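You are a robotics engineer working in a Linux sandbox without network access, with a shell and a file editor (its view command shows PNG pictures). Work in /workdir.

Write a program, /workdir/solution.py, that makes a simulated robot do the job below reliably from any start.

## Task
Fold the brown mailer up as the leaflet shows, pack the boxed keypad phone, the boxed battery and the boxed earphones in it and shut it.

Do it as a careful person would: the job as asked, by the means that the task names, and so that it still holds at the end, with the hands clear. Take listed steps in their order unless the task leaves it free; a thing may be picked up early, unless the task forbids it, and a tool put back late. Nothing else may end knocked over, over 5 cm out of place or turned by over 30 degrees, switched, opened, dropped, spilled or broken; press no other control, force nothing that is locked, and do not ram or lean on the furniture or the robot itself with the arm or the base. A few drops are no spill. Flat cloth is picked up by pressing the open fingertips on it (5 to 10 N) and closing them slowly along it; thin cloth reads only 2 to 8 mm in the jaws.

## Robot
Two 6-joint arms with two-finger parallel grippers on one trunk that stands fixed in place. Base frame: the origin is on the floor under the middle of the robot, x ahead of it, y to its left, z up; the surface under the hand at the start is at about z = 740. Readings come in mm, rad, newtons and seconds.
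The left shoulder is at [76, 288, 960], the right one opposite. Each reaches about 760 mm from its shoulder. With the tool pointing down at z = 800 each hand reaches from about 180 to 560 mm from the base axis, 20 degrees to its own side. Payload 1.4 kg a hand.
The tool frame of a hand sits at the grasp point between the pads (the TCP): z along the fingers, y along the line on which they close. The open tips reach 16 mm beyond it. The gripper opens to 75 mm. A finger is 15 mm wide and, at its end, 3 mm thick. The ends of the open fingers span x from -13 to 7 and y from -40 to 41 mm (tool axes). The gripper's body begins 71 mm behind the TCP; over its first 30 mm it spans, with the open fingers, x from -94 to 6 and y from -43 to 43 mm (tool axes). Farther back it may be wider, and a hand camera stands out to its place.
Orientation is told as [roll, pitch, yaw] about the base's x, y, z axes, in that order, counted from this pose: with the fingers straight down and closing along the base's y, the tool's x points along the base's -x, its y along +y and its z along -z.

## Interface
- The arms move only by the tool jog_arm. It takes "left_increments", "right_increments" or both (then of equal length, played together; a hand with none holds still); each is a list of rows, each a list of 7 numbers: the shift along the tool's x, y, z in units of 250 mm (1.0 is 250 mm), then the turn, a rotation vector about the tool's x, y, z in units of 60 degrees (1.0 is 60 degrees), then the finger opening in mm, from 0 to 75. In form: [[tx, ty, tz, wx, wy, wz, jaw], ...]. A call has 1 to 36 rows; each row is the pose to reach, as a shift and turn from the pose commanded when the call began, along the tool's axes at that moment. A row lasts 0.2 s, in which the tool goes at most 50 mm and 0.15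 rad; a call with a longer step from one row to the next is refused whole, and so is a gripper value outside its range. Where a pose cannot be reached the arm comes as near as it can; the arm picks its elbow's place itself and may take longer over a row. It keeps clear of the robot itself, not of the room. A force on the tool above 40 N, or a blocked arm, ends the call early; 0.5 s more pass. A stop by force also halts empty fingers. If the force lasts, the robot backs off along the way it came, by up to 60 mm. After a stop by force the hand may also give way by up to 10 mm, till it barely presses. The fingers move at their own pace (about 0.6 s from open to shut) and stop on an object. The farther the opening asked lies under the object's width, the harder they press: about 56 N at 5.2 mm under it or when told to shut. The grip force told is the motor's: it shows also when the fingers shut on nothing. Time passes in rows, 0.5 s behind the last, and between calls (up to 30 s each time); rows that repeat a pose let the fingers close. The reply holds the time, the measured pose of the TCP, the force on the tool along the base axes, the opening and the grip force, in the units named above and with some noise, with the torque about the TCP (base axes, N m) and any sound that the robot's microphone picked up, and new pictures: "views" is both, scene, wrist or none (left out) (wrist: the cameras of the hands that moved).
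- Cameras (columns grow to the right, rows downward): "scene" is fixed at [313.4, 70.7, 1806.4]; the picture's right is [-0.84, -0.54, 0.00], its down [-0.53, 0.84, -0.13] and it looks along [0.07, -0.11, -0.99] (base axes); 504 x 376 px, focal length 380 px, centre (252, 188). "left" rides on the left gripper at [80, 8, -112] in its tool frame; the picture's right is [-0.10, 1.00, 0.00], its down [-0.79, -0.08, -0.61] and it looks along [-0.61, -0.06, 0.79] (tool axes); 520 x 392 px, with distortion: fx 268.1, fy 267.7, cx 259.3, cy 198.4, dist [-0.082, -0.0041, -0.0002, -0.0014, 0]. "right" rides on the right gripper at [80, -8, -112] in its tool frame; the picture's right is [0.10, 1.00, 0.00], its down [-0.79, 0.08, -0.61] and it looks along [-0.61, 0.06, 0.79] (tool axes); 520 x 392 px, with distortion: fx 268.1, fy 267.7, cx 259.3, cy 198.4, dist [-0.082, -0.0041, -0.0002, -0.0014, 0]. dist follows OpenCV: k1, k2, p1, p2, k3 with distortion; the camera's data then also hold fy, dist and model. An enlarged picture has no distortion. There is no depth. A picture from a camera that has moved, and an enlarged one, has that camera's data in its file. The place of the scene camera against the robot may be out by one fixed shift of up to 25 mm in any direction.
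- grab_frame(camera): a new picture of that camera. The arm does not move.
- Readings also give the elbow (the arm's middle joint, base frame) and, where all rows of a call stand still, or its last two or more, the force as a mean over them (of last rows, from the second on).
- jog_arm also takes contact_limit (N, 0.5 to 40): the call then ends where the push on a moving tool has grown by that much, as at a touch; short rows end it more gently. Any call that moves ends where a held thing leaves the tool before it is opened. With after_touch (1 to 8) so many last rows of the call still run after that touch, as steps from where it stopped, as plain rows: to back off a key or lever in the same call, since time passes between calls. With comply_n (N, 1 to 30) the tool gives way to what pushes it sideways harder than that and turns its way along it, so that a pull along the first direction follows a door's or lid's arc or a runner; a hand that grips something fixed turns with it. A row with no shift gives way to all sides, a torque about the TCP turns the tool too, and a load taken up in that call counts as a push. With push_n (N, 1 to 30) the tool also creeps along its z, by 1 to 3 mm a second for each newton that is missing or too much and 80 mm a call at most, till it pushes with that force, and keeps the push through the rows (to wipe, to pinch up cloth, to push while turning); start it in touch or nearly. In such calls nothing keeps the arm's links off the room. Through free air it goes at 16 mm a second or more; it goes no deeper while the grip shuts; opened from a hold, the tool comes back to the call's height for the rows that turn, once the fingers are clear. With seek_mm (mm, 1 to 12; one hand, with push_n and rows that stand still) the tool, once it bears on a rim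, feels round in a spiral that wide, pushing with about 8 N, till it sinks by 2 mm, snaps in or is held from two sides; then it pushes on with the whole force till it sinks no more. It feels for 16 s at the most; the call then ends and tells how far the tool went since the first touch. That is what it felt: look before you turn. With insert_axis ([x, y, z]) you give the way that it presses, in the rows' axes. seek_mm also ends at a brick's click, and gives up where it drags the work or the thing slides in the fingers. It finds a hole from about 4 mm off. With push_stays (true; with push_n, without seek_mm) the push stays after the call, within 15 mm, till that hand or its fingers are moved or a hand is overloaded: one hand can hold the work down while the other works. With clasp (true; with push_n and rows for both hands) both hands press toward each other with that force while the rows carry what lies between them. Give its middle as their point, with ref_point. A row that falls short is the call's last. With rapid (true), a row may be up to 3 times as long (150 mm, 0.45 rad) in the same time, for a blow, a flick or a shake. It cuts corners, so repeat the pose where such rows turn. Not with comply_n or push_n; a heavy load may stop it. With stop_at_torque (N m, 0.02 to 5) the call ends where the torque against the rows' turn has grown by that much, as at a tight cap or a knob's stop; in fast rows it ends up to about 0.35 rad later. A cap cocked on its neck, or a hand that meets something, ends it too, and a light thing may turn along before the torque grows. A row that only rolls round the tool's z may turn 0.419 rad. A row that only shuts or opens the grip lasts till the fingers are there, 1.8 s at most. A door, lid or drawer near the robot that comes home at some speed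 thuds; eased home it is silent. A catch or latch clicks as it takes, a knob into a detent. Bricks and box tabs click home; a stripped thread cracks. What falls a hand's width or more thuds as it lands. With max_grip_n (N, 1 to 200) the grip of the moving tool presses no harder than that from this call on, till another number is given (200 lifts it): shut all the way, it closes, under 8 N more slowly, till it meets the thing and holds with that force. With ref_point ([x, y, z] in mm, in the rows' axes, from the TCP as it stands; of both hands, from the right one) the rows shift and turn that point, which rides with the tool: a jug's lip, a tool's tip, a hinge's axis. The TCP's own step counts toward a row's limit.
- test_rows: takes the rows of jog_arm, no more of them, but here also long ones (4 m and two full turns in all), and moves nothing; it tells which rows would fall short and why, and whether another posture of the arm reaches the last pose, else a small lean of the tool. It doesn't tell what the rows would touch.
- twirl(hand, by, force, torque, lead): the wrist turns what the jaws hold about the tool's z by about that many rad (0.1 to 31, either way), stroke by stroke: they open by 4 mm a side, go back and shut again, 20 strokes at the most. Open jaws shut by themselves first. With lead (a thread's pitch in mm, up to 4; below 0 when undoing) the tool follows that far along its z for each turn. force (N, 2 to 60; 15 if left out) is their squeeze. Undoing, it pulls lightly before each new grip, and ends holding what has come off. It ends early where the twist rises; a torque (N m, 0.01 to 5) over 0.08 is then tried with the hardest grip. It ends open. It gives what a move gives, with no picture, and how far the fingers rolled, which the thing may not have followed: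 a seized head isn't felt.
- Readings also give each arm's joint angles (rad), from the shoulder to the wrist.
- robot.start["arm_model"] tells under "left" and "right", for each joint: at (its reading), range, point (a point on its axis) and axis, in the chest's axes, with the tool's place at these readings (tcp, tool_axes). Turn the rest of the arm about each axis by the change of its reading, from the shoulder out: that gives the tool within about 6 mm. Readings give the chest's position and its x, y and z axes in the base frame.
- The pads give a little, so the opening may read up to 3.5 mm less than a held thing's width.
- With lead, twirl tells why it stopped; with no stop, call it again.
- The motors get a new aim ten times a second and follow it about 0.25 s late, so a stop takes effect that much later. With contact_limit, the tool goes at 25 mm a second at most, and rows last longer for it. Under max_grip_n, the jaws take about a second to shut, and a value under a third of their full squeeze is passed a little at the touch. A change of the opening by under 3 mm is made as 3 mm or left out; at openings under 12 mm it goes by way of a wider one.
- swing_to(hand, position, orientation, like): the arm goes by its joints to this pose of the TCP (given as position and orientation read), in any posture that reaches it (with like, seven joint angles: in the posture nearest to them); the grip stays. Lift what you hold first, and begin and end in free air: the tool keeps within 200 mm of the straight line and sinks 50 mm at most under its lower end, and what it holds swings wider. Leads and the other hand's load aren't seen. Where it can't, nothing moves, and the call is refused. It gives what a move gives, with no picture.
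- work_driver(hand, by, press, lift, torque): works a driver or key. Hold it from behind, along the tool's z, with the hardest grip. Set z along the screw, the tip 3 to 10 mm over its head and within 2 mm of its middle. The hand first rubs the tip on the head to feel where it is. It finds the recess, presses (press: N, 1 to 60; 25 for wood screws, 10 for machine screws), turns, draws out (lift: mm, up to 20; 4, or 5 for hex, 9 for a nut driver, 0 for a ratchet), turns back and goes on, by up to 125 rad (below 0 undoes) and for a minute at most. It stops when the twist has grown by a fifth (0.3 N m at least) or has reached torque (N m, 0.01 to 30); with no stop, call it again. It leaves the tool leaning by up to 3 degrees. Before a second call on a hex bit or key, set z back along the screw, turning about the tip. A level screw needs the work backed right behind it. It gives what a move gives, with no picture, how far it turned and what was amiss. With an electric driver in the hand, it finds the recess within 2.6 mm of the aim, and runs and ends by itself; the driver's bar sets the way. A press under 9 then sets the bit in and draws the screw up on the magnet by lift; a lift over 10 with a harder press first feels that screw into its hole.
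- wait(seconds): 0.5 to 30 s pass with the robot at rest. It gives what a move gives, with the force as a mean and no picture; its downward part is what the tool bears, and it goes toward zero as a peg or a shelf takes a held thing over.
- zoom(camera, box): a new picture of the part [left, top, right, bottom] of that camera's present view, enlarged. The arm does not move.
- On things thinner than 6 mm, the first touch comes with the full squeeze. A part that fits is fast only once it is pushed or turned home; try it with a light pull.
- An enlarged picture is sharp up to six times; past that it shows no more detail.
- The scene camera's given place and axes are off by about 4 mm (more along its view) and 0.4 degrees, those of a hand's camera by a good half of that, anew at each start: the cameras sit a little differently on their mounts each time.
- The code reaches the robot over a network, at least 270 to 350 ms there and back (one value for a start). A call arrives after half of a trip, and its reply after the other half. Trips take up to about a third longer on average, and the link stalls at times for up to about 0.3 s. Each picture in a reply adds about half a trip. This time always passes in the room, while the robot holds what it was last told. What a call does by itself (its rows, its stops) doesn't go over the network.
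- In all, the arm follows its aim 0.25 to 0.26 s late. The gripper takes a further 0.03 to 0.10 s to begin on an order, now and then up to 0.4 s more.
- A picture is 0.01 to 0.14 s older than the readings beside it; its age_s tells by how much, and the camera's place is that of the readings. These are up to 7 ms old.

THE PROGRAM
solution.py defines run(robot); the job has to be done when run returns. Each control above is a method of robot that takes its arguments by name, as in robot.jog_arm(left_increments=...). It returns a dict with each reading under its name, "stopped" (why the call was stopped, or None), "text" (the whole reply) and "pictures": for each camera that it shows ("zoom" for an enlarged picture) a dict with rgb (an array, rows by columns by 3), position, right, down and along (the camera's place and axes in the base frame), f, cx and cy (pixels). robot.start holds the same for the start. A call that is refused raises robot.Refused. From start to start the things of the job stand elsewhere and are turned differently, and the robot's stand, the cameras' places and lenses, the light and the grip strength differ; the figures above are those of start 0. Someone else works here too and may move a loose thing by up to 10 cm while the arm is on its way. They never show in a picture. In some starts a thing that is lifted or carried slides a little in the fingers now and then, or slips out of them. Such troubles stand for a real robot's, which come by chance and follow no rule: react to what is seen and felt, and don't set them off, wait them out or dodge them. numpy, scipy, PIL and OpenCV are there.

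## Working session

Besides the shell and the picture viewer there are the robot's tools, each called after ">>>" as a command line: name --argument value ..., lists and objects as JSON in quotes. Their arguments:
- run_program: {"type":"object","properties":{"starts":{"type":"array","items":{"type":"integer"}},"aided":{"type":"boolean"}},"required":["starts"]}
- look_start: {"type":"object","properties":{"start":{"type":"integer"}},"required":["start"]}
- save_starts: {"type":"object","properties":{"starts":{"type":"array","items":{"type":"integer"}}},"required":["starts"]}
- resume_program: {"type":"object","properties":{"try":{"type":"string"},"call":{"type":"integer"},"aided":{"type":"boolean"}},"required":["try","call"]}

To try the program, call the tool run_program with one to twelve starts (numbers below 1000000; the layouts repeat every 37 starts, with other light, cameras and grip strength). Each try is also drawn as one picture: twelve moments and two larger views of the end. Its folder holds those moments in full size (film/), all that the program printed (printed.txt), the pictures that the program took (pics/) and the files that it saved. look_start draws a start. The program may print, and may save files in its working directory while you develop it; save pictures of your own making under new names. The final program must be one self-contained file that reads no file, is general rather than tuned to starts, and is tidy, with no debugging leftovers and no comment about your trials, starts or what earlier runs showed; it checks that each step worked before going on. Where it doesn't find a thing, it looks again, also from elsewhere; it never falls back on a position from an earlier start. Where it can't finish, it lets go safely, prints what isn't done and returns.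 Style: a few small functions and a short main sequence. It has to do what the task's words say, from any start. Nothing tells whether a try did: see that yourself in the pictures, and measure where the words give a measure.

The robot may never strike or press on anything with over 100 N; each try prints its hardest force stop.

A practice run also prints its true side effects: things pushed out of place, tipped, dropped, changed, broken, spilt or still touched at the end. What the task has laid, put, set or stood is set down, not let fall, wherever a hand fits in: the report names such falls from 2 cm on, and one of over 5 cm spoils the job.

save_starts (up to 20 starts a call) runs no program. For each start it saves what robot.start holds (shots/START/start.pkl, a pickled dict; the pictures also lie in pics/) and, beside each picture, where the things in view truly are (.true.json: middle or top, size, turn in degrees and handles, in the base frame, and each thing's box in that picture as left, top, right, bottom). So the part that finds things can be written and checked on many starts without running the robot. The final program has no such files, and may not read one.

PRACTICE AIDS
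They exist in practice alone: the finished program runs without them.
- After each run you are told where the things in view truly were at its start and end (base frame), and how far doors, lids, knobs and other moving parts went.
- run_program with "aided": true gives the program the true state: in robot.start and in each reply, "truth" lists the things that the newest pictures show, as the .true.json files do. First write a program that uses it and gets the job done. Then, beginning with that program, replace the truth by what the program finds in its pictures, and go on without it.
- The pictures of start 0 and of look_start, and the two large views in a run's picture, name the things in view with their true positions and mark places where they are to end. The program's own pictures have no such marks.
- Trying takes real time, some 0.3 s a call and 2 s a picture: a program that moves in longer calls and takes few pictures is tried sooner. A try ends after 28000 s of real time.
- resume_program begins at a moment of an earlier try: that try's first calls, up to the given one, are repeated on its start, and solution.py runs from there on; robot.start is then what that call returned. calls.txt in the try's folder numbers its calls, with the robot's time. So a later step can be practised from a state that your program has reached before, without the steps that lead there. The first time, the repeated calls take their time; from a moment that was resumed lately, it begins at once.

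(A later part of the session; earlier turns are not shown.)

```bash
cd /workdir; cat src/e_job.py src/f_fold.py
```

```text
# ---------------------------------------------------------------- the work place

class Job:
    """The robot's arms and sight, and the mailer."""

    def __init__(self, robot):
        self.robot, self.arms = robot, Arms(robot)
        self.scene = View(robot.start["pictures"]["scene"])
        self.box = Mailer(*find_blank(self.scene))
        self.sight = Sight(self.arms, self.box)
        self.table, self.goods = Table([self.scene]), goods()

    def move(self, ways, step=40, steady=False, **options):
        for side in ways:
            self.arms[side].extra = self.arms[side].extra * steady
        if not self.arms.move(ways, step, **options):
            raise Failed("an arm met something unforeseen")

    def follow(self, ways, firm, step=9, most=12, slack=4):
        """Move in short steps; the `firm` hands make up for their lag, with up to `most` N, and stop where they cannot."""
        arms = self.arms
        last = {side: replace(arms[side].aim, force=arms[side].aim.force - arms[side].extra) for side in ways}
        for n in range(max(map(len, ways.values()))):
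            goal = {side: way[min(n, len(way) - 1)] for side, way in ways.items()}
            parts = max(gap((last[side].place(aim.tip), last[side].R), (aim.point, aim.R), step, 0.25) for side, aim in goal.items())
            for share in np.arange(1, parts + 1) / parts:
                aims = {side: last[side].toward(aim, share) for side, aim in goal.items()}
                for _ in range(4):
                    self.move({side: [replace(aim, force=aim.force + arms[side].extra)] for side, aim in aims.items()}, step / 2, steady=True)
                    lag = {side: aims[side].point - arms[side].tip() for side in firm}
                    for side in firm:
                        force = arms[side].aim.force + 0.8 * arms[side].force_for(lag[side])
                        arms[side].extra = force * min(1, most / np.linalg.norm(force)) - aims[side].force
                    if max(map(np.linalg.norm, lag.values())) < slack:
                        break
                behind = max(map(np.linalg.norm, lag.values()))
                if behind > 32:
                    raise Failed("a finger is caught")
                if behind > 4 * slack:
                    return
            last = goal

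    def views(self, ways):
        """Move the hands and take their cameras' pictures once they are at rest."""
        self.move({side: way + way[-1:] * 2 for side, way in ways.items()}, views="wrist")
        return [View(self.arms.reply["pictures"][NAME[side]], self.arms[side]) for side in ways]

    def measure(self, ways, folds):
        """Find the mailer, and the angles of these creases within their ranges, from the ends of the ways."""
        if self.sight.search(self.views(ways), folds) < 40:
            raise Failed("the mailer is not where it was")

    def overview(self, middle, radius):
        """An enlarged view by the scene camera of the room around a point."""
        self.sight.adopt(self.sight.gather(), self.scene)
        rows, columns = self.scene.project(middle + radius * np.r_[np.eye(3)[:2], -np.eye(3)[:2]])
        height, width = self.scene.brown.shape
        half = np.hypot(rows[0] - rows[2], columns[0] - columns[2]) / 2 * np.array([width / height, 1])
        centre = np.array([columns.mean(), rows.mean()])
        box = np.clip([centre - half, centre + half], 0, [width, height]).ravel()
        view = View(self.robot.zoom(camera="scene", box=[int(edge) for edge in box])["pictures"]["zoom"])
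        self.sight.adopt(self.sight.gather(), view)
        return view


def parked(side, height=160):
    return Aim(np.array([270, 330.0 * side, TABLE + height]), yaw(0) * [-1, 1, -1], 0)


LOOKOUTS = [((-60, 170, 120), (0, -15), 0), ((70, 140, 80), (10, -55), 10), ((30, 110, 80), (0, -68), 0),
            ((-50, 130, 150), (20, -10), 20), ((20, 130, 90), (40, -10), -90), ((40, 120, 90), (30, 0), 0)]


def calibrate(job):
    """Learn the arms' errors by viewing the flat blank in many postures.
    The first view can mislead the filter, so each is tried as the first."""
    def learn(first):
        box.place[0], box.place[1], box.heading = found
        job.sight = Sight(job.arms, box)
        job.sight.fit(before)
        return np.array([[job.sight.fit(view) for view in pair] for pair in views[first:] + views[:first]])
    box, around = job.box, Mailer(400, 0, 0)
    job.move({side: [parked(side, 200)] for side in NAME})
    before = job.overview(box.place, 340)
    found = find_blank(before)
    views = [job.views({side: [around.aim(side, *lookout)] for side in NAME}) for lookout in LOOKOUTS]
    views.append(job.views({side: [parked(side, 200)] for side in NAME}))
    seen = learn(max(range(len(views)), key=lambda first: learn(first).sum())); note('seen %s' % seen.T.tolist())
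    if np.median(seen, 0).min() > 70 and job.sight.fit(job.overview(box.place, 340), 4) > 0.6 * job.sight.fit(before, 4):
        return True
    job.sight = Sight(job.arms, box)
    job.sight.adopt(job.sight.gather())
    raise Failed("the mailer is not where it was")


PIVOT = np.array([50.0, 0, 0])                               # middle of the least circle around the blank
SPOTS = np.array([(x, y, 0) for x in range(-105, 290, 20) for y in range(-210, 211, 20)
                  if (PATTERN[y + 286:y + 315, x + 286:x + 315] >= 0).mean() > 0.93])


def between(start, goal, share):
    """The blank on its way from one place to another."""
    heading = start.heading + share * ((goal.heading - start.heading + 180) % 360 - 180)
    a, b = (box.place + yaw(box.heading) @ PIVOT for box in (start, goal))
    return Mailer(*(a + share * (b - a) - yaw(heading) @ PIVOT)[:2], heading)


def pins(job, stages):
    """Two spots far apart on the blank that the left and the right hand can follow through the stages."""
    paths = np.array([box.place + SPOTS @ yaw(box.heading).T for box in stages])
    ease = {}
    for side in NAME:
        reach = np.linalg.norm(paths[..., :2] - [60, 300 * side], axis=2)
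        ease[side] = np.min([reach - 240, 500 - reach, paths[..., 0] - 255, job.table.inside(paths) - 15], axis=(0, 1))
    apart = np.linalg.norm(SPOTS[:, None] - SPOTS, axis=2)
    aside = (paths[:, :, None, 1] - paths[:, None, :, 1]).min(0) - 180
    ease = np.minimum(np.minimum(ease[LEFT][:, None], ease[RIGHT]), aside)
    score = np.where(ease > 0, np.minimum(apart, 330) + np.minimum(ease, 30), 0)
    left, right = np.unravel_index(score.argmax(), score.shape)
    return {LEFT: SPOTS[left], RIGHT: SPOTS[right]} if score.max() > 190 else None


def drag(job, stages, spots, press=7.0):
    """Two fingertips press on spots of the flat card and take it through the stages."""
    box, ways = job.box, {}
    for side, spot in spots.items():
        path = np.array([stage.place + yaw(stage.heading) @ spot for stage in stages]) + 4 * UP
        pulls = [(press * 0.42 + 0.2) * unit(step) for step in np.gradient(path, axis=0) + 1e-6]
        tool = Mailer(0, 0, 0).aim(side, (0, 0, 0), (10, -15), -60).R
        down = [(path[0] + 50 * UP, 0 * UP), (path[0] + 10 * UP, 0 * UP), (path[0], -UP), (path[0], -press * UP)]
        along = [(point, pull - press * UP) for point, pull in zip(path, pulls)]
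        up = [(path[-1], -press * UP), (path[-1], -press * UP), (path[-1] + 5 * UP, 0 * UP), (path[-1] + 50 * UP, 0 * UP)]
        ways[side] = [Aim(point, tool, 0, TIP, force) for point, force in down + along + up]
    job.move({side: way[:2] for side, way in ways.items()})
    job.move({side: way[2:] for side, way in ways.items()}, 14)
    box.place, box.heading = stages[-1].place, stages[-1].heading


def stroke(job, goal):
    """Drag the blank as far toward the goal as the hands can follow it in one go."""
    for share in (1, 0.7, 0.5, 0.35, 0.25, 0.15):
        stages = [between(job.box, goal, part) for part in np.linspace(0, share, 9)]
        spots = pins(job, stages) if abs(stages[-1].heading - job.box.heading) < 70 else None
        if spots:
            return drag(job, stages, spots)
    raise Failed("the mailer lies out of reach")


def find_again(job):
    """Find the mailer anew, with the hands out of the way."""
    box = job.box
    job.move({side: [parked(side)] for side in NAME})
    view = job.overview(box.place, 380)
    if max(box.angle.values()) < 8:
        box.place[0], box.place[1], box.heading = find_blank(view)
        job.sight.unsettle(POSE, [5, 5, 2])
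        seen = job.sight.fit(view)
    else:
        seen = job.sight.search([view], {}, (40, 40, 20, 12, 6, 3))
    note('found %d %s %.1f' % (seen, fmt(box.place[:2], 1), box.heading))
    if seen < 60:
        raise Failed("the mailer is not to be found")


def astray(box, goal):
    return np.linalg.norm(goal.place - box.place) > 15 or abs((goal.heading - box.heading + 180) % 360 - 180) > 5


def place_blank(job, goal):
    for _ in range(12):
        if not astray(job.box, goal):
            return
        stroke(job, goal)
        find_again(job)
    raise Failed("the mailer does not slide to the work place")


# ---------------------------------------------------------------- folding the end walls and their ears

BACK, FRONT, LID, TUCK = ("back", 0), ("front", 0), ("lid", 0), ("tuck", 0)
END = {BACK: 1, FRONT: -1}
EDGE, HEEL = (4, 0, 16), (-4.5, 0, 16)                       # the shut tips at their straight and their slanted edge
FLAT, WORK, NEAR = Mailer(400, -10, 2), Mailer(462, -10, 0), Mailer(422, -10, 0)


def ear(wall, side):
    return wall[0] + " ear", side


def read(table, angle):
    """The values that a table, with angles in its first column, gives for an angle."""
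    angles, *columns = np.transpose(table)
    return [np.interp(angle, angles, column) for column in columns]


def slant(lean, twist):
    """Lean and twist of a hand that comes in from its side, leaning along the line on which it closes."""
    s, c = sincos(twist)
    return (lean * s, -lean * c), twist


def hold(job, side, spot, lean, twist, force, height=30):
    """Aims that set the shut fingers down on the card and press."""
    return [job.box.aim(side, (*spot, z), lean, twist, 0, np.multiply(force, share))
            for z, share in ((height, 0), (14, 0), (5, 0.1), (5, 1))]


def shifted(job, side, aim, *shifts):
    """The aim, without its force, moved by each of these shifts in the mailer's frame."""
    return [replace(aim, point=aim.point + yaw(job.box.heading) @ [x, y * side, z], force=np.zeros(3)) for x, y, z in shifts]


def rise(job, side, height=30):
    """Aims that ease a hand's pressure and lift it straight up."""
    return shifted(job, side, job.arms[side].aim, (0, 0, 3), (0, 0, height))


def aside(job, side):
    """Where a hand waits, clear of the box and with a view of it."""
    return job.box.aim(side, (-20, 200, 140), (10, -45))


def above(job, side):
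    """Where a hand sees the raised lid against the table."""
    return job.box.aim(side, (-50, 150, 260), (20, -15))


def gate(job, side, twist=-90):
    """Where a hand turns on its way in over the floor, or out."""
    return job.box.aim(side, (-10, 170, 110), (5, -28), twist)


def hold_front(job, side, height=38):
    """Pinch the front wall, stand it upright, draw the box to the near work place and press it down."""
    def grip(angle, z, jaw, force=0):
        x = -59 - 50 * sincos(angle)[1]
        return box.aim(side, (x, 48, z), (0, -22), -90, jaw, (0, -0.15 * force, -force))
    box = job.box
    rest, box.angle[FRONT] = box.angle[FRONT], 90
    job.move({side: [gate(job, side), grip(rest, 95, 44)]})
    job.move({side: [grip(rest, height, 44)] * 2 + [grip(90, height, 20)] + [grip(90, height, 0)] * 4}, 20)
    if job.arms[side].width < 0.8:
        raise Failed("the fingers have missed the front wall")
    if astray(box, NEAR):
        box.place, box.heading = NEAR.place.copy(), NEAR.heading
        job.move({side: [grip(90, height, 0, 0.5)] * 2}, 8)
    job.move({side: [grip(90, height, 0, 13)]})
    job.measure({-side: [aside(job, -side)]}, {BACK: (box.angle[BACK] - 12, 95)})


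def let_go(job, side, jaw=36):
    """Ease a hand's pressure, open it, and lift it out."""
    eased, up = shifted(job, side, job.arms[side].aim, (0, 0, 1), (0, 10, 60))
    job.move({side: [eased] * 2 + [replace(eased, jaw=jaw)] * 4 + [replace(up, jaw=jaw), gate(job, side)]}, 25)


def survey(job, folds, lookout=aside):
    job.measure({side: [lookout(job, side)] for side in NAME}, folds)


def scrape(job, side, flap, x, edge, peak, push=8):
    """Lift a flat flap by the friction of one pad on its cut edge."""
    def pad(angle, out=0, push=0, lift=0, z=0.5):
        box = job.box.folded({(flap, side): angle})
        return box.aim(side, (x, edge + out, z), (0, -8), 0, 56, (0, -push, lift), (1, 28, 16), flap)
    job.move({side: [pad(0, 8, z=50), pad(0, 8, z=8)]}, 25)
    job.move({side: [pad(0, 8, 0, -1), pad(0, 8, 0, -3), pad(0, 8, 0, -3), pad(0, 3, 1, -2), pad(0, 0, 2, -2)]
              + [pad(0, 0, push, lift) for lift in np.arange(-2, 1.1, 0.5)]}, 4)
    job.move({side: [pad(angle, 0, push, 1) for angle in np.linspace(5, peak, 5)]}, 3)
    job.move({side: [pad(peak, 0, 1, 1), pad(peak - 5, 12), pad(peak / 2, 25)]}, 10)


def loosen_ear(job, wall):
    """Bend a wall's left ear off the table, so that a finger fits under it."""
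    end, flap = END[wall], ear(wall, LEFT)
    for _ in range(4):
        if job.box.angle[flap] > 8:
            return
        job.move({RIGHT: hold(job, RIGHT, (15 * end + 15, 48), (14, -22), -90, (0, -3, -17))}, 25)
        scrape(job, LEFT, flap[0], 83 * end, 149.5, 48)
        job.measure({LEFT: [job.box.aim(LEFT, (70 * end - 10, 190, 70), (5, -35), 10, 75)]}, {flap: (0, 45)})
        job.move({RIGHT: rise(job, RIGHT)})
    raise Failed("an ear does not come off the table")


PRIES = {                                   # wall's angle, finger's y and z on the wall, its lean, twist and roll
    BACK: [(0, 100, 3, 66, 35, 0), (3, 98, 2, 66, 35, 0), (10, 94, 0, 66, 35, 0), (20, 91, -2, 68, 30, 8),
           (40, 90, -3, 72, 20, 20), (64, 90, -3, 74, 12, 33)],
    FRONT: [(0, 100, 3, 66, 30, 0), (3, 98, 2, 66, 30, 0), (10, 93, 0, 66, 28, 0), (20, 92, -2, 66, 28, 0),
            (40, 91, -3, 66, 28, 0), (60, 90, -3, 63, 32, 0), (85, 90, -3, 58, 38, 0)]}


def pry(job, wall):
    """Wedge the lower one of the open fingers under the ear and raise the wall on it."""
    end, table = END[wall], PRIES[wall]
    peak, rest = table[-1][0], table[-1][0] / 2
    outer, inner = (112, 84) if wall == BACK else (107, 97)

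    def finger(angle, push=0, lift=0, x=outer, out=0, up=0):
        y, z, lean, twist, roll = read(table, angle)
        return job.box.folded({wall: angle}).aim(LEFT, (x * end, y + out, z + up), *slant(lean, twist), 75,
                                                 (0, -push, lift), (3, 37.5, 16), wall[0], -roll)
    holder = (hold(job, RIGHT, (10, 15), (15, -25), -90, (2, -3, -18)) if wall == BACK else
              hold(job, RIGHT, (5, 28), (14, -27), -95, (-1.5, -4, -17)))
    job.move({LEFT: [job.box.aim(LEFT, (inner * end, 175, 30), *slant(50, 20), 75, tip=(3, 37.5, 16)),
                     finger(0, x=inner, out=70, up=17), finger(0, x=inner, out=60, up=3)], RIGHT: holder}, 25)
    job.move({LEFT: [finger(0, 0, -0.5, inner + 3, 45), finger(0, 1, 0, 104, 20, 1), finger(0, 2, -0.5, out=3), finger(0, 4)]}, 6)
    job.move({LEFT: [finger(3, 4, 5)]}, 3); note('3', LEFT)
    job.follow({LEFT: [finger(row[0], 3 if row[0] < 30 or wall == BACK else 1, 5) for row in table[2:]]}, [LEFT], most=9); note('pried', LEFT)
    job.move({LEFT: [finger(0.77 * peak, lift=1.5), finger(rest, up=-3), finger(rest, x=inner + 10, out=80)]}, 12)
    job.measure({LEFT: [job.box.aim(LEFT, (65 * end, 200, 65), (10, -48), 10, 75), job.box.aim(LEFT, (30 * end + 10, 185, 135), (15, -35), 5)]},
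                {wall: (0, 70), ear(wall, LEFT): (0, 90)})
    job.move({RIGHT: rise(job, RIGHT)})


BACK_PUSH = [                               # wall's angle, finger's place on the blank, its lean and twist, its push
    (30, 184, 108, -24, 20, -74, 15, 2), (55, 184, 108, -14, 11, -75, 8, 2), (75, 184, 108, -8, 0, -72, 0, 2),
    (95, 184, 108, -4, -7, -66, -6, 2), (122, 184, 108, -3, -8, -54, -8, 2), (132, 150, 69, -3, -8, -38, -35, 3),
    (142, 114, 30, -3, -8, -24, -70, 5), (155, 114, 30, -3, -8, -24, -70, 10), (170, 114, 30, -3, -8, -24, -70, 14)]


def push_back(job):
    """Bend the back wall forward by the lid's wing and let it spring back. Once it stands half way,
    the other hand holds a side flap instead of the floor, and the finger slides down onto the wall and irons it."""
    rest = job.box.angle[BACK]
    peak, after = (170, 85) if rest > 52 else (122, 62)

    def finger(angle, share=0, out=0, off=0):
        x, y, z, *lean, twist, push = read(BACK_PUSH, angle)
        return job.box.folded({BACK: angle}).aim(LEFT, (x, y + out, z - off), lean, twist, 0,
                                                 np.array([-0.25, 0, 1]) * push * share, EDGE, "back")

    def holder(angle):
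        lean, force = read([(55, 18, 16), (75, 28, 14), (95, 38, 11), (120, 47, 9)], angle)
        return (hold(job, RIGHT, (10, 157), (5, -28), 0, (1, -3, -16)) if peak > 130 else
                hold(job, RIGHT, (-30, 22), (lean, -10), -90, (2.3, 0, -force)))
    angles = [row[0] for row in BACK_PUSH if rest + 15 < row[0] <= peak]
    job.move({LEFT: [finger(rest, out=92, off=-15), finger(rest, out=67)], RIGHT: holder(0)}, 25)
    job.move({LEFT: [finger(rest, off=2), finger(rest + 10, 0.25)]}, 12)
    for angle in angles:
        job.follow({LEFT: [finger(angle, 1)], RIGHT: holder(angle)[-1:]}, [LEFT], step=18, most=3 + read(BACK_PUSH, angle)[-1], slack=7); note('%d'%angle, LEFT, RIGHT)
    angles = [angle for angle in angles[-2::-1] if angle > after] + [after]
    job.move({LEFT: [finger(angle, 0.4 * (angle > after)) for angle in angles] + [finger(after, off=5), finger(after, out=72, off=5)],
              RIGHT: [holder(angle)[-1] for angle in angles]}, 20)
    job.measure({LEFT: [job.box.aim(LEFT, (40, 210, 150), (10, -45), 10), job.box.aim(LEFT, (-30, 190, 170), (20, -35), 25)]},
                {BACK: (15, 110), **{ear(BACK, side): (-50, 40) for side in NAME}})
    job.move({RIGHT: rise(job, RIGHT)})


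def push_front(job):
    """Ride up the front wall with the fingers' slanted edge and press it nearly flat onto the floor."""
    def finger(angle, off=0, share=1, y=65):
        lean, twist, down = read([(45, 36, 55, 0.5), (80, 32, 18, 0.5), (100, 15, 0, 6), (125, 10, 0, 6), (150, 18, 0, 1), (175, 22, 0, 1)], angle)
        s, c = sincos(max(135 - lean - angle, 0))
        return job.box.folded({FRONT: angle}).aim(LEFT, (-122 + 20 * c, y, -20 * s - off), (lean, -22), twist, 0,
                                                  np.array([down, 0, 4.5]) * share, HEEL, "front")

    def holder(angle):
        pull, force = read([(40, 1, 16), (90, 1.5, 16), (120, 1, 16), (150, 0.5, 9), (170, 0, 9)], angle)
        return hold(job, RIGHT, (30, 25), (15, -22), -95, (-pull, -3, -force))
    rest, peak = job.box.angle[FRONT], 178
    job.move({LEFT: [finger(rest + 10, 25, 0, 170), finger(rest, 10, 0, 130)], RIGHT: holder(rest)}, 25)
    job.move({LEFT: [finger(rest, 8, 0), finger(rest + 10, 0, 0.3)]}, 10)
    angles = np.linspace(rest + 25, peak, 8)
    job.follow({LEFT: [finger(angle) for angle in angles], RIGHT: [holder(angle)[-1] for angle in angles]}, [LEFT], step=12, most=11, slack=6); note('peak', LEFT, RIGHT)
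    job.move({LEFT: [finger(angle, 0, (angle - 90) / (peak - 90)) for angle in np.linspace(peak, 90, 5)[1:]]
              + [finger(90, 15, 0), finger(90, 15, 0, 170)]}, 15)
    job.move({RIGHT: rise(job, RIGHT, 12) + [job.box.aim(RIGHT, (0, 60, 70), (16, -18), -92), gate(job, RIGHT)]})
    survey(job, {FRONT: (30, 110), **{ear(FRONT, side): (-50, 40) for side in NAME}})


def raise_wall(job, wall, goal):
    """Stand an end wall up. Card springs back by half, so it has to be bent nearly flat onto the floor."""
    box = job.box
    survey(job, {wall: (0, 105)})
    if box.angle[wall] < 80 and astray(box, goal):
        return drag(job, [between(box, goal, share) for share in np.linspace(0, 1.2, 5)], {side: (-25, 190 * side, 0) for side in NAME})
    job.move({RIGHT: [gate(job, RIGHT)]})
    for _ in range(5):
        if box.angle[wall] < 18:
            loosen_ear(job, wall)
            pry(job, wall)
        elif box.angle[wall] < 82:
            (push_back if wall == BACK else push_front)(job)
    return box.angle[wall] > 76


def bend(job, side, fold, spot, postures, force, lead=25, way=(0, 1, 0.25)):
    """Push a panel at a spot with the shut fingers, up to the last angle of their postures, and let it spring back.
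    The postures are rows of angle, lean and twist; the fingers come and go along `way`."""
    def finger(angle, push=0):
        *lean, twist = read(postures, angle)
        return job.box.folded({fold: angle}).aim(side, (*spot, -4), lean, twist, 0, (0, 0, push), EDGE, fold[0])
    rest, peak = job.box.angle[fold], postures[-1][0]
    first, after = finger(rest - lead), max(0.55 * peak, rest)
    job.move({side: shifted(job, side, first, np.multiply(way, 70) + 50 * UP, np.multiply(way, 40))})
    job.move({side: [first]}, 12); note('at', side)
    job.follow({side: [finger(angle, force) for angle in np.linspace(min(rest + 15, peak), peak, 8)]}, [side], step=16, most=3 * force, slack=5); note('peak', side)
    job.move({side: [finger(peak + share * (after - peak), force * (1 - share)) for share in (0.3, 0.65, 1)]
              + shifted(job, side, finger(after - 4), np.multiply(way, 15), np.multiply(way, 80) + 20 * UP)}, 15); note('off', side)
    job.box.angle[fold] = after


EAR_STROKES = [                             # wall, the ear's angle below which the stroke is needed, postures
    (BACK, 40, [(-62, 0, -55, -45), (-38, 8, -55, -30), (0, 15, -55, -15), (40, 15, -55, 0), (70, 15, -55, 15), (100, 22, -49, 30)]),
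    (BACK, 62, [(25, 10, -48, -114), (60, 20, -48, -114), (90, 15, -48, -105), (125, 15, -47, -100), (160, 25, -45, -90)]),
    (FRONT, 62, [(0, 30, -40, -75), (70, 30, -40, -60), (110, 18, -44, -65), (160, 2, -46, -75)])]


def fold_ears(job, side):
    """Swing both ears of a side in between the walls."""
    ears = [ear(wall, side) for wall in END]
    survey(job, {**{flap: (-50, 100) for flap in ears}, **{wall: (60, 100) for wall in END}})
    if min(job.box.angle[flap] for flap in ears) >= 62:
        return True
    hold_front(job, -side)
    for wall, below, postures in EAR_STROKES:
        if job.box.angle[ear(wall, side)] < below:
            bend(job, side, ear(wall, side), (74 * END[wall], 139), postures, 1.5, 25 + 5 * END[wall])
    let_go(job, -side)
```

```bash
cd /workdir; cat src/g_sides.py src/j_main.py dev/full.py
```

```text
# ---------------------------------------------------------------- the double side walls

def rolled(job, side, outer, curl):
    """The mailer with a side's outer wall at an angle and its two further creases curled by so much in all."""
    rim = min(0.7 * curl, 90)
    return job.box.folded({("outer", side): outer, ("rim", side): rim, ("inner", side): curl - rim})


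def lift_side(job, side):
    """Bend a side flap off the table by the friction of one pad on its cut edge."""
    def pad(angle, out=0, push=0, lift=0, z=0.5):
        box = rolled(job, side, angle, min(angle, 20))
        return box.aim(side, (-30, 229 + out, z), (angle / 3, -8 - angle / 3), 0, 56, (0, -push, lift), (1, 28, 16), "inner")
    job.move({side: [pad(0, 8, z=50), pad(0, 8, z=8)]}, 25)
    job.move({side: [pad(0, 8, 0, -1), pad(0, 8, 0, -3), pad(0, 8, 0, -3), pad(0, 3, 1, -2), pad(0, 0, 2, -2)]
              + [pad(0, 0, 7, lift) for lift in np.arange(-2, 1.1, 0.5)]
              + [pad(angle, 0, push, 1.2) for angle, push in ((3, 6), (10, 5), (20, 4), (35, 3), (60, 2.5))]}, 4); note('lifted', side, -side)
    job.move({side: [pad(45, 0, 1, 0.5), pad(30, 3), pad(25, 25)]}, 10)
    job.measure({side: [aside(job, side)]}, {("outer", side): (0, 60), ("rim", side): (0, 15)})


def square_back(job, side):
    """Nudge the back wall upright, till its ears stand on the floor."""
    def finger(angle, push=0, y=122):
        return job.box.folded({BACK: angle}).aim(side, (175, y, -4), (6, -64), -20, 0, (0, 0, push), EDGE, "back")
    rest = job.box.angle[BACK]
    job.move({side: [finger(rest - 10, y=175)]})
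    job.move({side: [finger(rest - 10)]}, 20)
    job.follow({side: [finger(rest + 3, 0.5), finger(99, 1.5)]}, [side], most=3); note('square', side, -side)
    job.move({side: [finger(85), finger(85, y=185)]}, 15); note('off', side)
    job.box.angle[BACK] = 90


ROLL = [                                    # outer wall's angle, curl, finger's lean, jaw, push inward and down, its depth
    (70, 20, -55, 0, 1.2, -0.4, -1.5), (88, 25, -50, 0, 1.7, 0, -1.5), (90, 50, -40, 20, 1.8, 1.5, -1.5),
    (90, 75, -25, 52, 1.2, 2.5, -1.5), (90, 90, -15, 58, 0.5, 2.8, -1.5), (90, 105, -8, 56, 0, 2.7, 0),
    (90, 120, -3, 51, 0, 2.4, 0), (90, 130, 0, 46, 0, 2.2, 0), (90, 140, 0, 40, 0, 1.8, 0),
    (90, 150, 0, 34, 0, 1.5, 0), (90, 160, 0, 27, 0, 1, 0)]


def roll_side(job, side):
    """Stand the outer wall up and curl the inner one down inside it with one finger."""
    def finger(outer, curl, lean, jaw, inward, down, z, y=214):
        aim = rolled(job, side, outer, curl).aim(side, (-22, y, z), (22, lean), 0, jaw, tip=(1, -jaw / 2, 16), on="inner")
        return replace(aim, force=yaw(job.box.heading) @ [0, -inward * side, -down])
    rest, curl = job.box.angle["outer", side], job.box.angle["rim", side] + job.box.angle["inner", side]
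    if curl < 40:
        job.move({side: [finger(rest, 10, -50, 0, 0, 0, -18, 260)]})
        job.move({side: [finger(rest, 10, -55, 0, 0, 0, -18)]}, 12); note('under', side)
        rows = [(rest + 15, 15, -55, 0, 0.7, -0.8, -6)] + ROLL
    else:
        curl = min(curl, 115)
        behind = finger(rest, curl, -35, 75, 0, 0, -10)
        job.move({side: shifted(job, side, behind, (0, 35, 50), (0, 0, 0))}, 20); note('again', side)
        rows = [(72, curl, -25, 58, 1.2, 1, -1.5), (90, curl, -10, 55, 0.5, 2, -1.5)] + [row for row in ROLL if row[1] > curl + 5]
    for row in rows:
        job.follow({side: [finger(*row)]}, [side], step=15, most=5, slack=4 + (row[1] < 100))
        if row[1] in (25, 90, 130, 160) or curl > 40: note('%d %d' % row[:2], side)


def pinch_side(job, side):
    """Pinch the two walls lightly and slide down them, which draws the inner one's tabs into the floor."""
    def pinch(jaw, down=0.5, z=24):
        return job.box.aim(side, (-21, 101 - max(jaw, 10) / 2, z), (22, 0), 0, jaw, (0, 0, -down))
    job.move({side: [pinch(20)] * 2 + [pinch(14)] * 3}); note('14', side)
    job.move({side: [pinch(0, 2)] * 7}, max_grip_n=8); note('shut', side)
    job.move({side: [pinch(0, 18)] * 3}); note('slid', side)
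    job.move({side: [pinch(0, 2, job.box.local(side, job.arms[side].tip())[2])] * 2}); note('eased', side)
    job.move({side: [replace(job.arms[side].aim, jaw=20)] * 4 + [pinch(20, 0, 90)]}, max_grip_n=200); note('up', side)
    job.box.angle.update({("outer", side): 90, ("rim", side): 80, ("inner", side): 99, BACK: 87, FRONT: 88})


def seat_tabs(job, side, push):
    """Press the double wall down while the other hand pushes its inner foot out, over the slots."""
    def rim(z, down=0, inward=0):
        return job.box.aim(side, (-12, 81, z), (22, -52), 0, 0, (0, -inward, -down))

    def foot(y, z, push=0):
        return job.box.aim(-side, (-12, -y, z), (22, -36), 0, 0, (0, -push, 0))
    over = job.box.aim(-side, (-15, 60, 130), (22, -25))
    job.move({side: [gate(job, side, 0), rim(90)], -side: [over, foot(40, 90)]})
    job.move({side: [rim(73), rim(66, 1), rim(65, 5)], -side: [foot(70, 30), foot(78, 15)]}, 10); note('on', side, -side)
    job.move({side: [rim(65, 5, push / 3)] * 2 + [rim(65, 2.5 * push, push / 3)] * 3, -side: [foot(87, 14, 1), foot(88, 14, push)]}, 5); note('push', side, -side)
    job.move({side: [rim(65, 8)], -side: [foot(75, 15)]}, 10)
    job.move({side: [rim(67), rim(95), gate(job, side, 0)], -side: [foot(40, 90), over]})


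def fold_side(job, side):
    """Raise a side's outer wall and roll its inner wall over the ears, till both tabs have clicked into the floor."""
    outer, rim, inner = (("outer", side), ("rim", side), ("inner", side))
    angle = job.box.angle
    survey(job, {outer: (0, 92)})
    if angle[outer] > 76:
        for push in (5, 7):
            seat_tabs(job, side, push)
            if job.arms.clicks >= 2:
                return True
        return False
    if angle[outer] > 10:
        survey(job, {outer: (10, 75), rim: (0, 60), inner: (0, 70)})
    job.arms.clicks = 0
    hold_front(job, -side)
    square_back(job, side)
    for _ in range(4):
        if angle[outer] < 15:
            lift_side(job, side)
    if angle[outer] < 15:
        raise Failed("the side flap does not come off the table")
    roll_side(job, side)
    pinch_side(job, side)
    let_go(job, -side)


# ---------------------------------------------------------------- the job

def lay_out(job):
    """Move the goods aside and slide the blank in front of the robot."""
    clear_goods(job, [between(job.box, FLAT, share) for share in np.linspace(0, 1, 13)])
    place_blank(job, FLAT)
    return True


def withdraw(job):
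    """Wherever the hands are, open them, draw them out along their fingers and park them."""
    for side in NAME:
        arm = job.arms[side]
        opened = replace(arm.here(), jaw=min(arm.width + 25, 75) if arm.width > 0.8 else 0)
        out = replace(opened, point=opened.point + 130 * unit([0, -opened.R[1, 2], 0.2 - opened.R[2, 2]]))
        wide = replace(out, point=np.array([min(out.point[0], 400), 250 * side, TABLE + 170]))
        job.arms.move({side: [arm.here()] * 2 + [opened] * 4}, max_grip_n=200)
        for aim in (out, wide, parked(side)):
            job.arms.move({side: [aim]}, 25)


def achieve(job, step, *details):
    """Take a step, again and again, till it finds its work done. After trouble, back off and find the mailer anew."""
    troubled = False
    for _ in range(8):
        try:
            if troubled:
                withdraw(job)
                find_again(job)
                troubled = False
            if step(job, *details):
                return True
        except Exception as trouble:
            print("Trouble:", trouble); note('TROUBLE %s' % why(trouble), LEFT, RIGHT)
            troubled = True
    return False


STEPS = [
    ("finding the mailer", calibrate),
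    ("laying it out", lay_out),
    ("raising the back wall", raise_wall, BACK, FLAT),
    ("raising the front wall", raise_wall, FRONT, WORK),
    ("folding the left ears", fold_ears, LEFT),
    ("folding the right ears", fold_ears, RIGHT),
    ("folding the left wall", fold_side, LEFT),
    ("folding the right wall", fold_side, RIGHT),
    ("packing the phone", pack, 0),
    ("packing the battery", pack, 1),
    ("packing the earphones", pack, 2),
    ("folding the tuck flap", fold_tuck),
    ("folding the left wing", fold_wing, LEFT),
    ("folding the right wing", fold_wing, RIGHT),
    ("shutting the lid", shut)]


def run(robot):
    job = Job(robot)
    for number, (_, *step) in enumerate(STEPS):
        if not achieve(job, *step):
            withdraw(job)
            print("Not done:", ", ".join(name for name, *_ in STEPS[number:]))
            return
    print("The mailer is packed and shut.")

def main(job):
    for n,(name,*step) in enumerate(STEPS):
        if FIRST<=n<=LAST:
            say('##',n,name)
            if not achieve(job,*step):
                withdraw(job); raise Failed(name)
            checkpoint('s%d'%n)
    print('DONE')
FIRST,LAST=0,99
RESUME=None
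```

```bash
cd /workdir; cat src/h_goods.py src/i_lid.py
```

```text
# ---------------------------------------------------------------- the goods

PAD = (0, 0, 9)                                              # the part of the pads that holds a good
LIFT = 32
BERTHS = {                                  # place in the box, heading for the left hand, tilt, the leans that fit in
    "phone": ((12, 0, CARD), -90, 14, (25, 15, 35)),
    "battery": ((0, 33, CARD + 19), 0, 0, (30, 38, 24)),
    "earphones": ((0, -33, CARD + 19), 0, 0, (30, 38, 24))}


def grasp(place, heading, lean, up=0, jaw=0, down=0):
    """The aim that holds a good across its width, leaning along its length."""
    return Mailer(*place[:2], heading).aim(LEFT, (0, 0, place[2] - TABLE + 11 + up), (lean, 0), 0, jaw, (0, 0, -down), PAD)


def ease(job, side, aim):
    """How far an arm stays, at an aim, from its limits, the trunk and what stands beside the table."""
    parts, radii = np.array([aim.place(part) for part in ((80, 0, -121), (-75, 0, -72), (-44, 0, -166))]), np.array([25, 45, 80])
    room = np.minimum(from_trunk(parts), job.table.margins(parts)[:, 1] + 25) - radii
    return min(*room, 150 * inverse(side, aim.place((0, 0, 0)), aim.R)[1])


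def way_to_take(job, place, heading, leans):
    """Hand, heading and lean for taking a good that lies so, or None."""
    side = min(NAME, key=lambda side: abs(place[1] - 300 * side))
    ways = [(side, turn, lean) for lean in leans for turn in heading % 180 - np.array([0, 180])]
    scores = [min(30, *(ease(job, side, grasp(place, turn, lean, up)) for up in (0, 75))) for _, turn, lean in ways]
    return ways[np.argmax(scores)] if max(scores) > 10 else None


def seen_in(job, good, views, height=0):
    for view in views:
        job.sight.adopt(job.sight.gather(), view)
        if good.spot(view, job.table, height):
            return True
    return False


SEARCH = [((270, 330, 160), (0, 0), 0), ((400, 230, 230), (5, 10), 20), ((480, 300, 230), (25, -5), 0), ((290, 240, 230), (-15, 5), 40)]


def seek(job, good):
    """Look for a good on the table, from more and more places."""
    for posture in SEARCH:
        views = job.views({side: [Mailer(0, 0, 0).aim(side, *posture, jaw=75)] for side in NAME})
        halves = (job.overview(np.array([480, 270.0 * side, TABLE]), 330) for side in sorted(NAME, reverse=good.size[0] > 100))
        if seen_in(job, good, halves) or seen_in(job, good, views):
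            return True
    return False


def draw_near(job, good):
    """Press a fingertip on a good that no hand can take, and slide it to where one can."""
    side = min(NAME, key=lambda side: abs(good.place[1] - 300 * side))
    way = unit([450, 300 * side, TABLE] - good.place)
    reach = good.place - [60, 300 * side, TABLE]

    def finger(shift, up, press=0):
        lean = np.interp(np.linalg.norm(reach + shift * way), [200, 450, 640], [-25, 10, 45])
        aim = grasp(good.place + shift * way, np.degrees(np.arctan2(reach[1], reach[0])), lean, good.size[2] - 10 + up)
        return replace(aim, tip=TIP, force=press * (0.45 * way * (shift > 0) - UP))
    job.move({side: [parked(side), finger(0, 60), finger(0, 10)]})
    job.move({side: [finger(0, 0, 1), finger(0, 0, 5), finger(5, 0, 5), finger(100, 0, 5), finger(100, 3), finger(100, 60)]}, 12)
    job.move({side: [parked(side)]})
    good.place = good.place + 100 * way


def take(job, good, side, heading, lean):
    """Look at a good from just above it, and lift it. Gives the heading at which it is held, or None."""
    meant, jaw = good.place, min(good.size[1] + 24, 75)
    halfway = grasp((meant + [330, 330 * side, TABLE]) / 2, heading / 2, lean / 2, 110, jaw)
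    job.move({side: [replace(parked(side), jaw=jaw)]})
    found = seen_in(job, good, job.views({side: [halfway, grasp(meant, heading, lean, 75, jaw)]}))
    turn = (good.heading - heading + 90) % 180 - 90; note('hover %s %s %.0f %s' % (good.name, fmt(good.place), good.heading, found))
    if found and np.linalg.norm(good.place - meant) < 25 and abs(turn) < 15:
        heading += turn
        job.move({side: [grasp(good.place, heading, lean, up, jaw) for up in (40, 15, 0, 0)] + [grasp(good.place, heading, lean)] * 4}, 20); note('grip', side)
        if abs(job.arms[side].width - good.size[1] + 2) < 5:
            if job.arms.move({side: [grasp(good.place, heading, lean, LIFT)]}, 20, carrying=True):
                return heading
    if not found:
        good.place = None
    job.move({side: shifted(job, side, replace(job.arms[side].aim, jaw=75), (0, 0, 0), (0, 0, 0), (0, 0, 70)) + [parked(side)]})


def set_down(job, good, side, way, final):
    """Carry a good along the way and let go of it once it rests at the final aim.
    Where the way is barred, the good goes back to where it lay. True if it has arrived."""
    def lower(way, end):
        return (job.arms.move({side: way + shifted(job, side, end, (0, 0, 25))}, 35, carrying=True) and
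                job.arms.move({side: shifted(job, side, end, (0, 0, 4)) + [end] * 2}, 8, carrying=True))
    arm = job.arms[side]
    back = [*way[::-1], arm.aim], shifted(job, side, arm.aim, (0, 0, -LIFT))[0]
    arrived = lower(way, final); note('down', side)
    if not arrived and arm.width > 20:
        nearest = np.argmin([np.linalg.norm(aim.point - arm.aim.point) for aim in back[0]])
        lower(back[0][nearest:], back[1])
    held = arm.width > 20
    opened = replace(arm.aim, jaw=good.size[1] + 9 if held else 0, force=np.zeros(3))
    job.move({side: [opened] * 4 + shifted(job, side, opened, (0, 0, 75 if held else 20))}, 20)
    return arrived and held


def busy_map(job, stages):
    """For each cell of GRID, its distance from where the blank will pass and the hands will work."""
    free = np.ones(GRID.shape[:2], np.uint8)
    for box in stages:
        x, y, _ = np.moveaxis(np.clip((GRID - box.place) @ yaw(box.heading) + 300.5, 0, 599).astype(int), -1, 0)
        free[PATTERN[y, x] >= 0] = 0
    x, y, _ = np.moveaxis((GRID - stages[-1].place) @ yaw(stages[-1].heading), -1, 0)
    free[(x > -160) & (y < 330) & ((y > -280) & (x < 140) | (y > -150) & (x < 290))] = 0
    return 4 * cv2.distanceTransform(free, cv2.DIST_L2, 5)


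def distance(busy, good, place, heading):
    corners = np.array([(x, y, 0) for x in (-0.5, 0, 0.5) for y in (-0.5, 0.5)]) * good.size @ yaw(heading).T + place
    return map_coordinates(busy, ((corners - GRID[0, 0])[:, :2] / 4).T, order=1).min()


def shelve(job, good, busy):
    """Move a good to the nearest free place from which a hand can pack it."""
    way = way_to_take(job, good.place, good.heading, (15, 25, 0, 35, -15, 42, -28))
    if way is None:
        return draw_near(job, good)
    side, heading, lean = way
    others = [other.place for other in job.goods if other is not good and other.place is not None] + [job.box.place]
    places = [np.array([x, y * side, TABLE]) for x in range(300, 601, 20) for y in range(230, 461, 15)]
    options = [(min(distance(busy, good, place, turn), 25) * 20 - np.linalg.norm(place - good.place) / 2 - abs(turn) / 4, n, turn)
               for n, place in enumerate(places) for turn in (0, -45 * side, -90 * side)
               if job.table.inside(place) > 25 + good.size[0] / 2 and np.linalg.norm(others - place, axis=1).min() > 60 + good.size[0] / 2]
    for _, n, turn in sorted(options, reverse=True):
        if min(ease(job, side, grasp(places[n], turn, lean, up)) for up in (0, 75)) > 15 and way_to_take(job, places[n], turn, BERTHS[good.name][3]):
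            heading = take(job, good, side, heading, lean)
            if heading is not None:
                over = [grasp((good.place + places[n]) / 2, (heading + turn) / 2, lean, LIFT), grasp(places[n], turn, lean, LIFT)]
                held = set_down(job, good, side, over, grasp(places[n], turn, lean, down=1))
                good.place, good.heading = places[n] if held else None, turn
                job.move({side: [parked(side)]})
            return
    raise Failed("there is no room for the %s" % good.name)


def clear_goods(job, stages):
    """Move the goods out of the way of the blank, which is to pass through the stages."""
    busy = busy_map(job, stages)
    for good in job.goods:
        seek(job, good)
    for good in job.goods * 4:
        if (good.place is not None or seek(job, good)) and distance(busy, good, good.place, good.heading) < 8:
            shelve(job, good, busy)


def lay_in(job, good, side, heading, lean):
    """Take a good and lay it in its berth."""
    (x, y, z), turn, tilt, _ = BERTHS[good.name]
    box = job.box

    def over(y, z, down=0):
        aim = grasp(box.place + yaw(box.heading) @ [x, y, z], box.heading + turn * side, lean, down=down)
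        return replace(aim, R=rot(yaw(box.heading) @ np.radians([0, -tilt, 0])) @ aim.R)
    heading = take(job, good, side, heading, lean)
    if heading is not None:
        beside = over(250 * side, 90)
        turning = grasp((good.place + beside.point) / 2 * [1, 1, 0] + TABLE * UP, (heading + box.heading + turn * side) / 2, lean, 70)
        good.place = None
        if set_down(job, good, side, [turning, beside, over(y, 90)], over(y, z + 0.45 * tilt, 1)):
            job.move({side: [over(y, 105)]})
        job.move({side: [over(250 * side, 105)]})


def packed(job, good):
    """Whether a good is seen to lie inside the box."""
    box, top = job.box, BERTHS[good.name][0][2] + good.size[2]
    inside = np.array([(x, y, top) for x in range(-54, 55, 2) for y in range(-88, 89, 2)]) @ yaw(box.heading).T + box.place
    for side in NAME:
        view = job.views({side: [box.aim(side, (-25, 75, 150), (12, -12), -20, 75)], -side: [aside(job, -side)]})[0]
        job.move({side: [aside(job, side)]})
        job.sight.adopt(job.sight.gather(), view)
        share = 4 * np.nansum(view.sample(np.float32(good.coloured(*view.tints())), inside)) / np.prod(good.size[:2]); note('share %.2f' % share)
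        if share > 0.28:
            return True
    return False


def pack(job, number):
    good = job.goods[number]
    if good.place is None:
        survey(job, {})
        if packed(job, good):
            return True
        if not seek(job, good):
            raise Failed("the %s is not to be found" % good.name)
    way = way_to_take(job, good.place, good.heading, BERTHS[good.name][3])
    if way is None:
        return shelve(job, good, busy_map(job, [job.box]))
    survey(job, {})
    lay_in(job, good, *way)


# ---------------------------------------------------------------- the lid

OVER_GOODS = 48
TUCK_STROKE = [(-25, 15, -42, -30), (10, 10, -42, -28), (45, 10, -40, -30), (90, 20, -30, -40), (142, 30, -28, -60)]
WING_STROKE = [(0, 5, -56, 30), (60, 10, -53, 30), (100, 28, -52, 30), (135, 42, -50, 35), (182, 52, -44, 40)]


def fetch(job):
    """Draw the packed box back to the near work place."""
    hold_front(job, RIGHT, OVER_GOODS)
    let_go(job, RIGHT)


def fold_tuck(job):
    """One hand pinches the lid and presses the box down by it; the other bends the tuck flap over."""
    def grip(jaw, out=0, down=0):
        aim = job.box.aim(RIGHT, (190 + out, 70 + out, 1.5), (0, -45), 90, jaw, on="lid", roll=90 - job.box.angle[BACK] - job.box.angle[LID])
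        return replace(aim, force=-down * UP)
    survey(job, {LID: (-25, 40), TUCK: (0, 100)}, above)
    if job.box.angle[TUCK] > 60:
        return True
    if astray(job.box, NEAR):
        return fetch(job)
    turning = job.box.aim(RIGHT, (20, 200, 200), (10, -40), 45, 50)
    job.move({RIGHT: [turning, grip(50, 65)]})
    job.move({RIGHT: [grip(50)] * 2 + [grip(0)] * 5 + [grip(0, 0, 9)]}, 20); note('grip', RIGHT)
    if job.arms[RIGHT].width < 0.8:
        raise Failed("the fingers have missed the lid")
    bend(job, LEFT, TUCK, (278, 5), TUCK_STROKE, 3); note('bent', RIGHT)
    job.move({RIGHT: [grip(0)] * 2 + [grip(40)] * 4 + [grip(40, 65), turning]}, 25)


def fold_wing(job, side):
    wing = "wing", side
    survey(job, {LID: (-10, 40), wing: (0, 100)}, above)
    if job.box.angle[wing] > 75:
        return True
    hold_front(job, -side, OVER_GOODS)
    bend(job, side, wing, (168, 125), WING_STROKE, 1.5, 15)
    let_go(job, -side)


def tuck_in(job):
    """Take the corner of lid and tuck flap between the fingertips, so that the flap passes inside the front wall,
    lower it, and press the lid home with the rear fingertip. The other hand stands behind the box as a stop."""
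    def cage(lid, tuck, push=0, along=0, slack=0):
        box = job.box.folded({LID: lid, TUCK: tuck})
        x, lean, roll = read([(0, 274, -52, 2), (40, 274, -38, -3), (61, 273, -30, -21), (74, 268, -28, -28)], lid)
        depth = box.local(LEFT, box.aim(LEFT, (x, 0, 0), on="tuck").point, "lid")[2]
        jaw = min(depth / sincos(lid + roll)[1] + slack, 75)
        return box.aim(LEFT, (x, -15, 0), (0, lean), -90, jaw, (along, 0, push), (4, -jaw / 2, 16), "tuck", roll)

    def press(lid, down):
        return job.box.folded({LID: lid}).aim(LEFT, (192, -15, 0), (0, -25), -90, 70, (0, 0, down), (4, 35, 16), "lid", -8)

    def stop(x, y, z, down=0):
        return job.box.aim(RIGHT, (x, y, z), (-3, -53), 0, 0, (0, 0, -down), EDGE)
    lid, tuck = job.box.angle[LID], job.box.angle[TUCK]
    behind = [job.box.aim(RIGHT, (45, 180, 120), (18, -50)), stop(80, 110, 40), stop(75, 25, 22)]
    job.move({RIGHT: behind})
    job.follow({RIGHT: [stop(64, 20, 12)]}, [RIGHT], step=15, most=2, slack=2.5); note('stop', RIGHT)
    job.move({RIGHT: [stop(64, 20, 2, 1), stop(64, 20, 2, 11)]}, 6, steady=True); note('stop', RIGHT)
    if lid < 64:
        job.move({LEFT: shifted(job, LEFT, cage(lid, tuck, slack=14), (0, 100, 50), (0, 0, 25), (0, 0, 6))}, 25); note('over', LEFT)
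        for stage in [(lid, 95, 2, 0, 6), (lid, 108, 3, 0.5)] + [(angle, 113, 2.8, 2.5) for angle in (10, 25, 40, 52, 62, 74) if angle > lid]:
            job.follow({LEFT: [cage(*stage)]}, [LEFT], step=12, most=7); note('%d %d' % stage[:2], LEFT, RIGHT)
    else:
        job.move({LEFT: shifted(job, LEFT, press(lid, 0), (0, 100, 60), (0, 0, 25))}, 25)
    job.move({LEFT: [press(76, 5)]}, 10); note('open', LEFT)
    job.move({LEFT: [press(84, 6), press(92, 8), press(92, 8)]}, 8); note('pressed', LEFT)
    job.move({LEFT: rise(job, LEFT, 70) + [replace(above(job, LEFT), jaw=70)], RIGHT: [stop(66, 20, 6)] + behind[::-1]}); note('up', LEFT)
    job.box.angle.update({LID: 90, TUCK: 90})


def shut(job):
    survey(job, {LID: (-10, 92), TUCK: (40, 110)}, above)
    if job.box.angle[LID] < 25 and astray(job.box, NEAR):
        return fetch(job)
    if job.box.angle[LID] < 80:
        tuck_in(job)
    survey(job, {LID: (10, 92), TUCK: (40, 110)})
    return job.box.angle[LID] > 80
```

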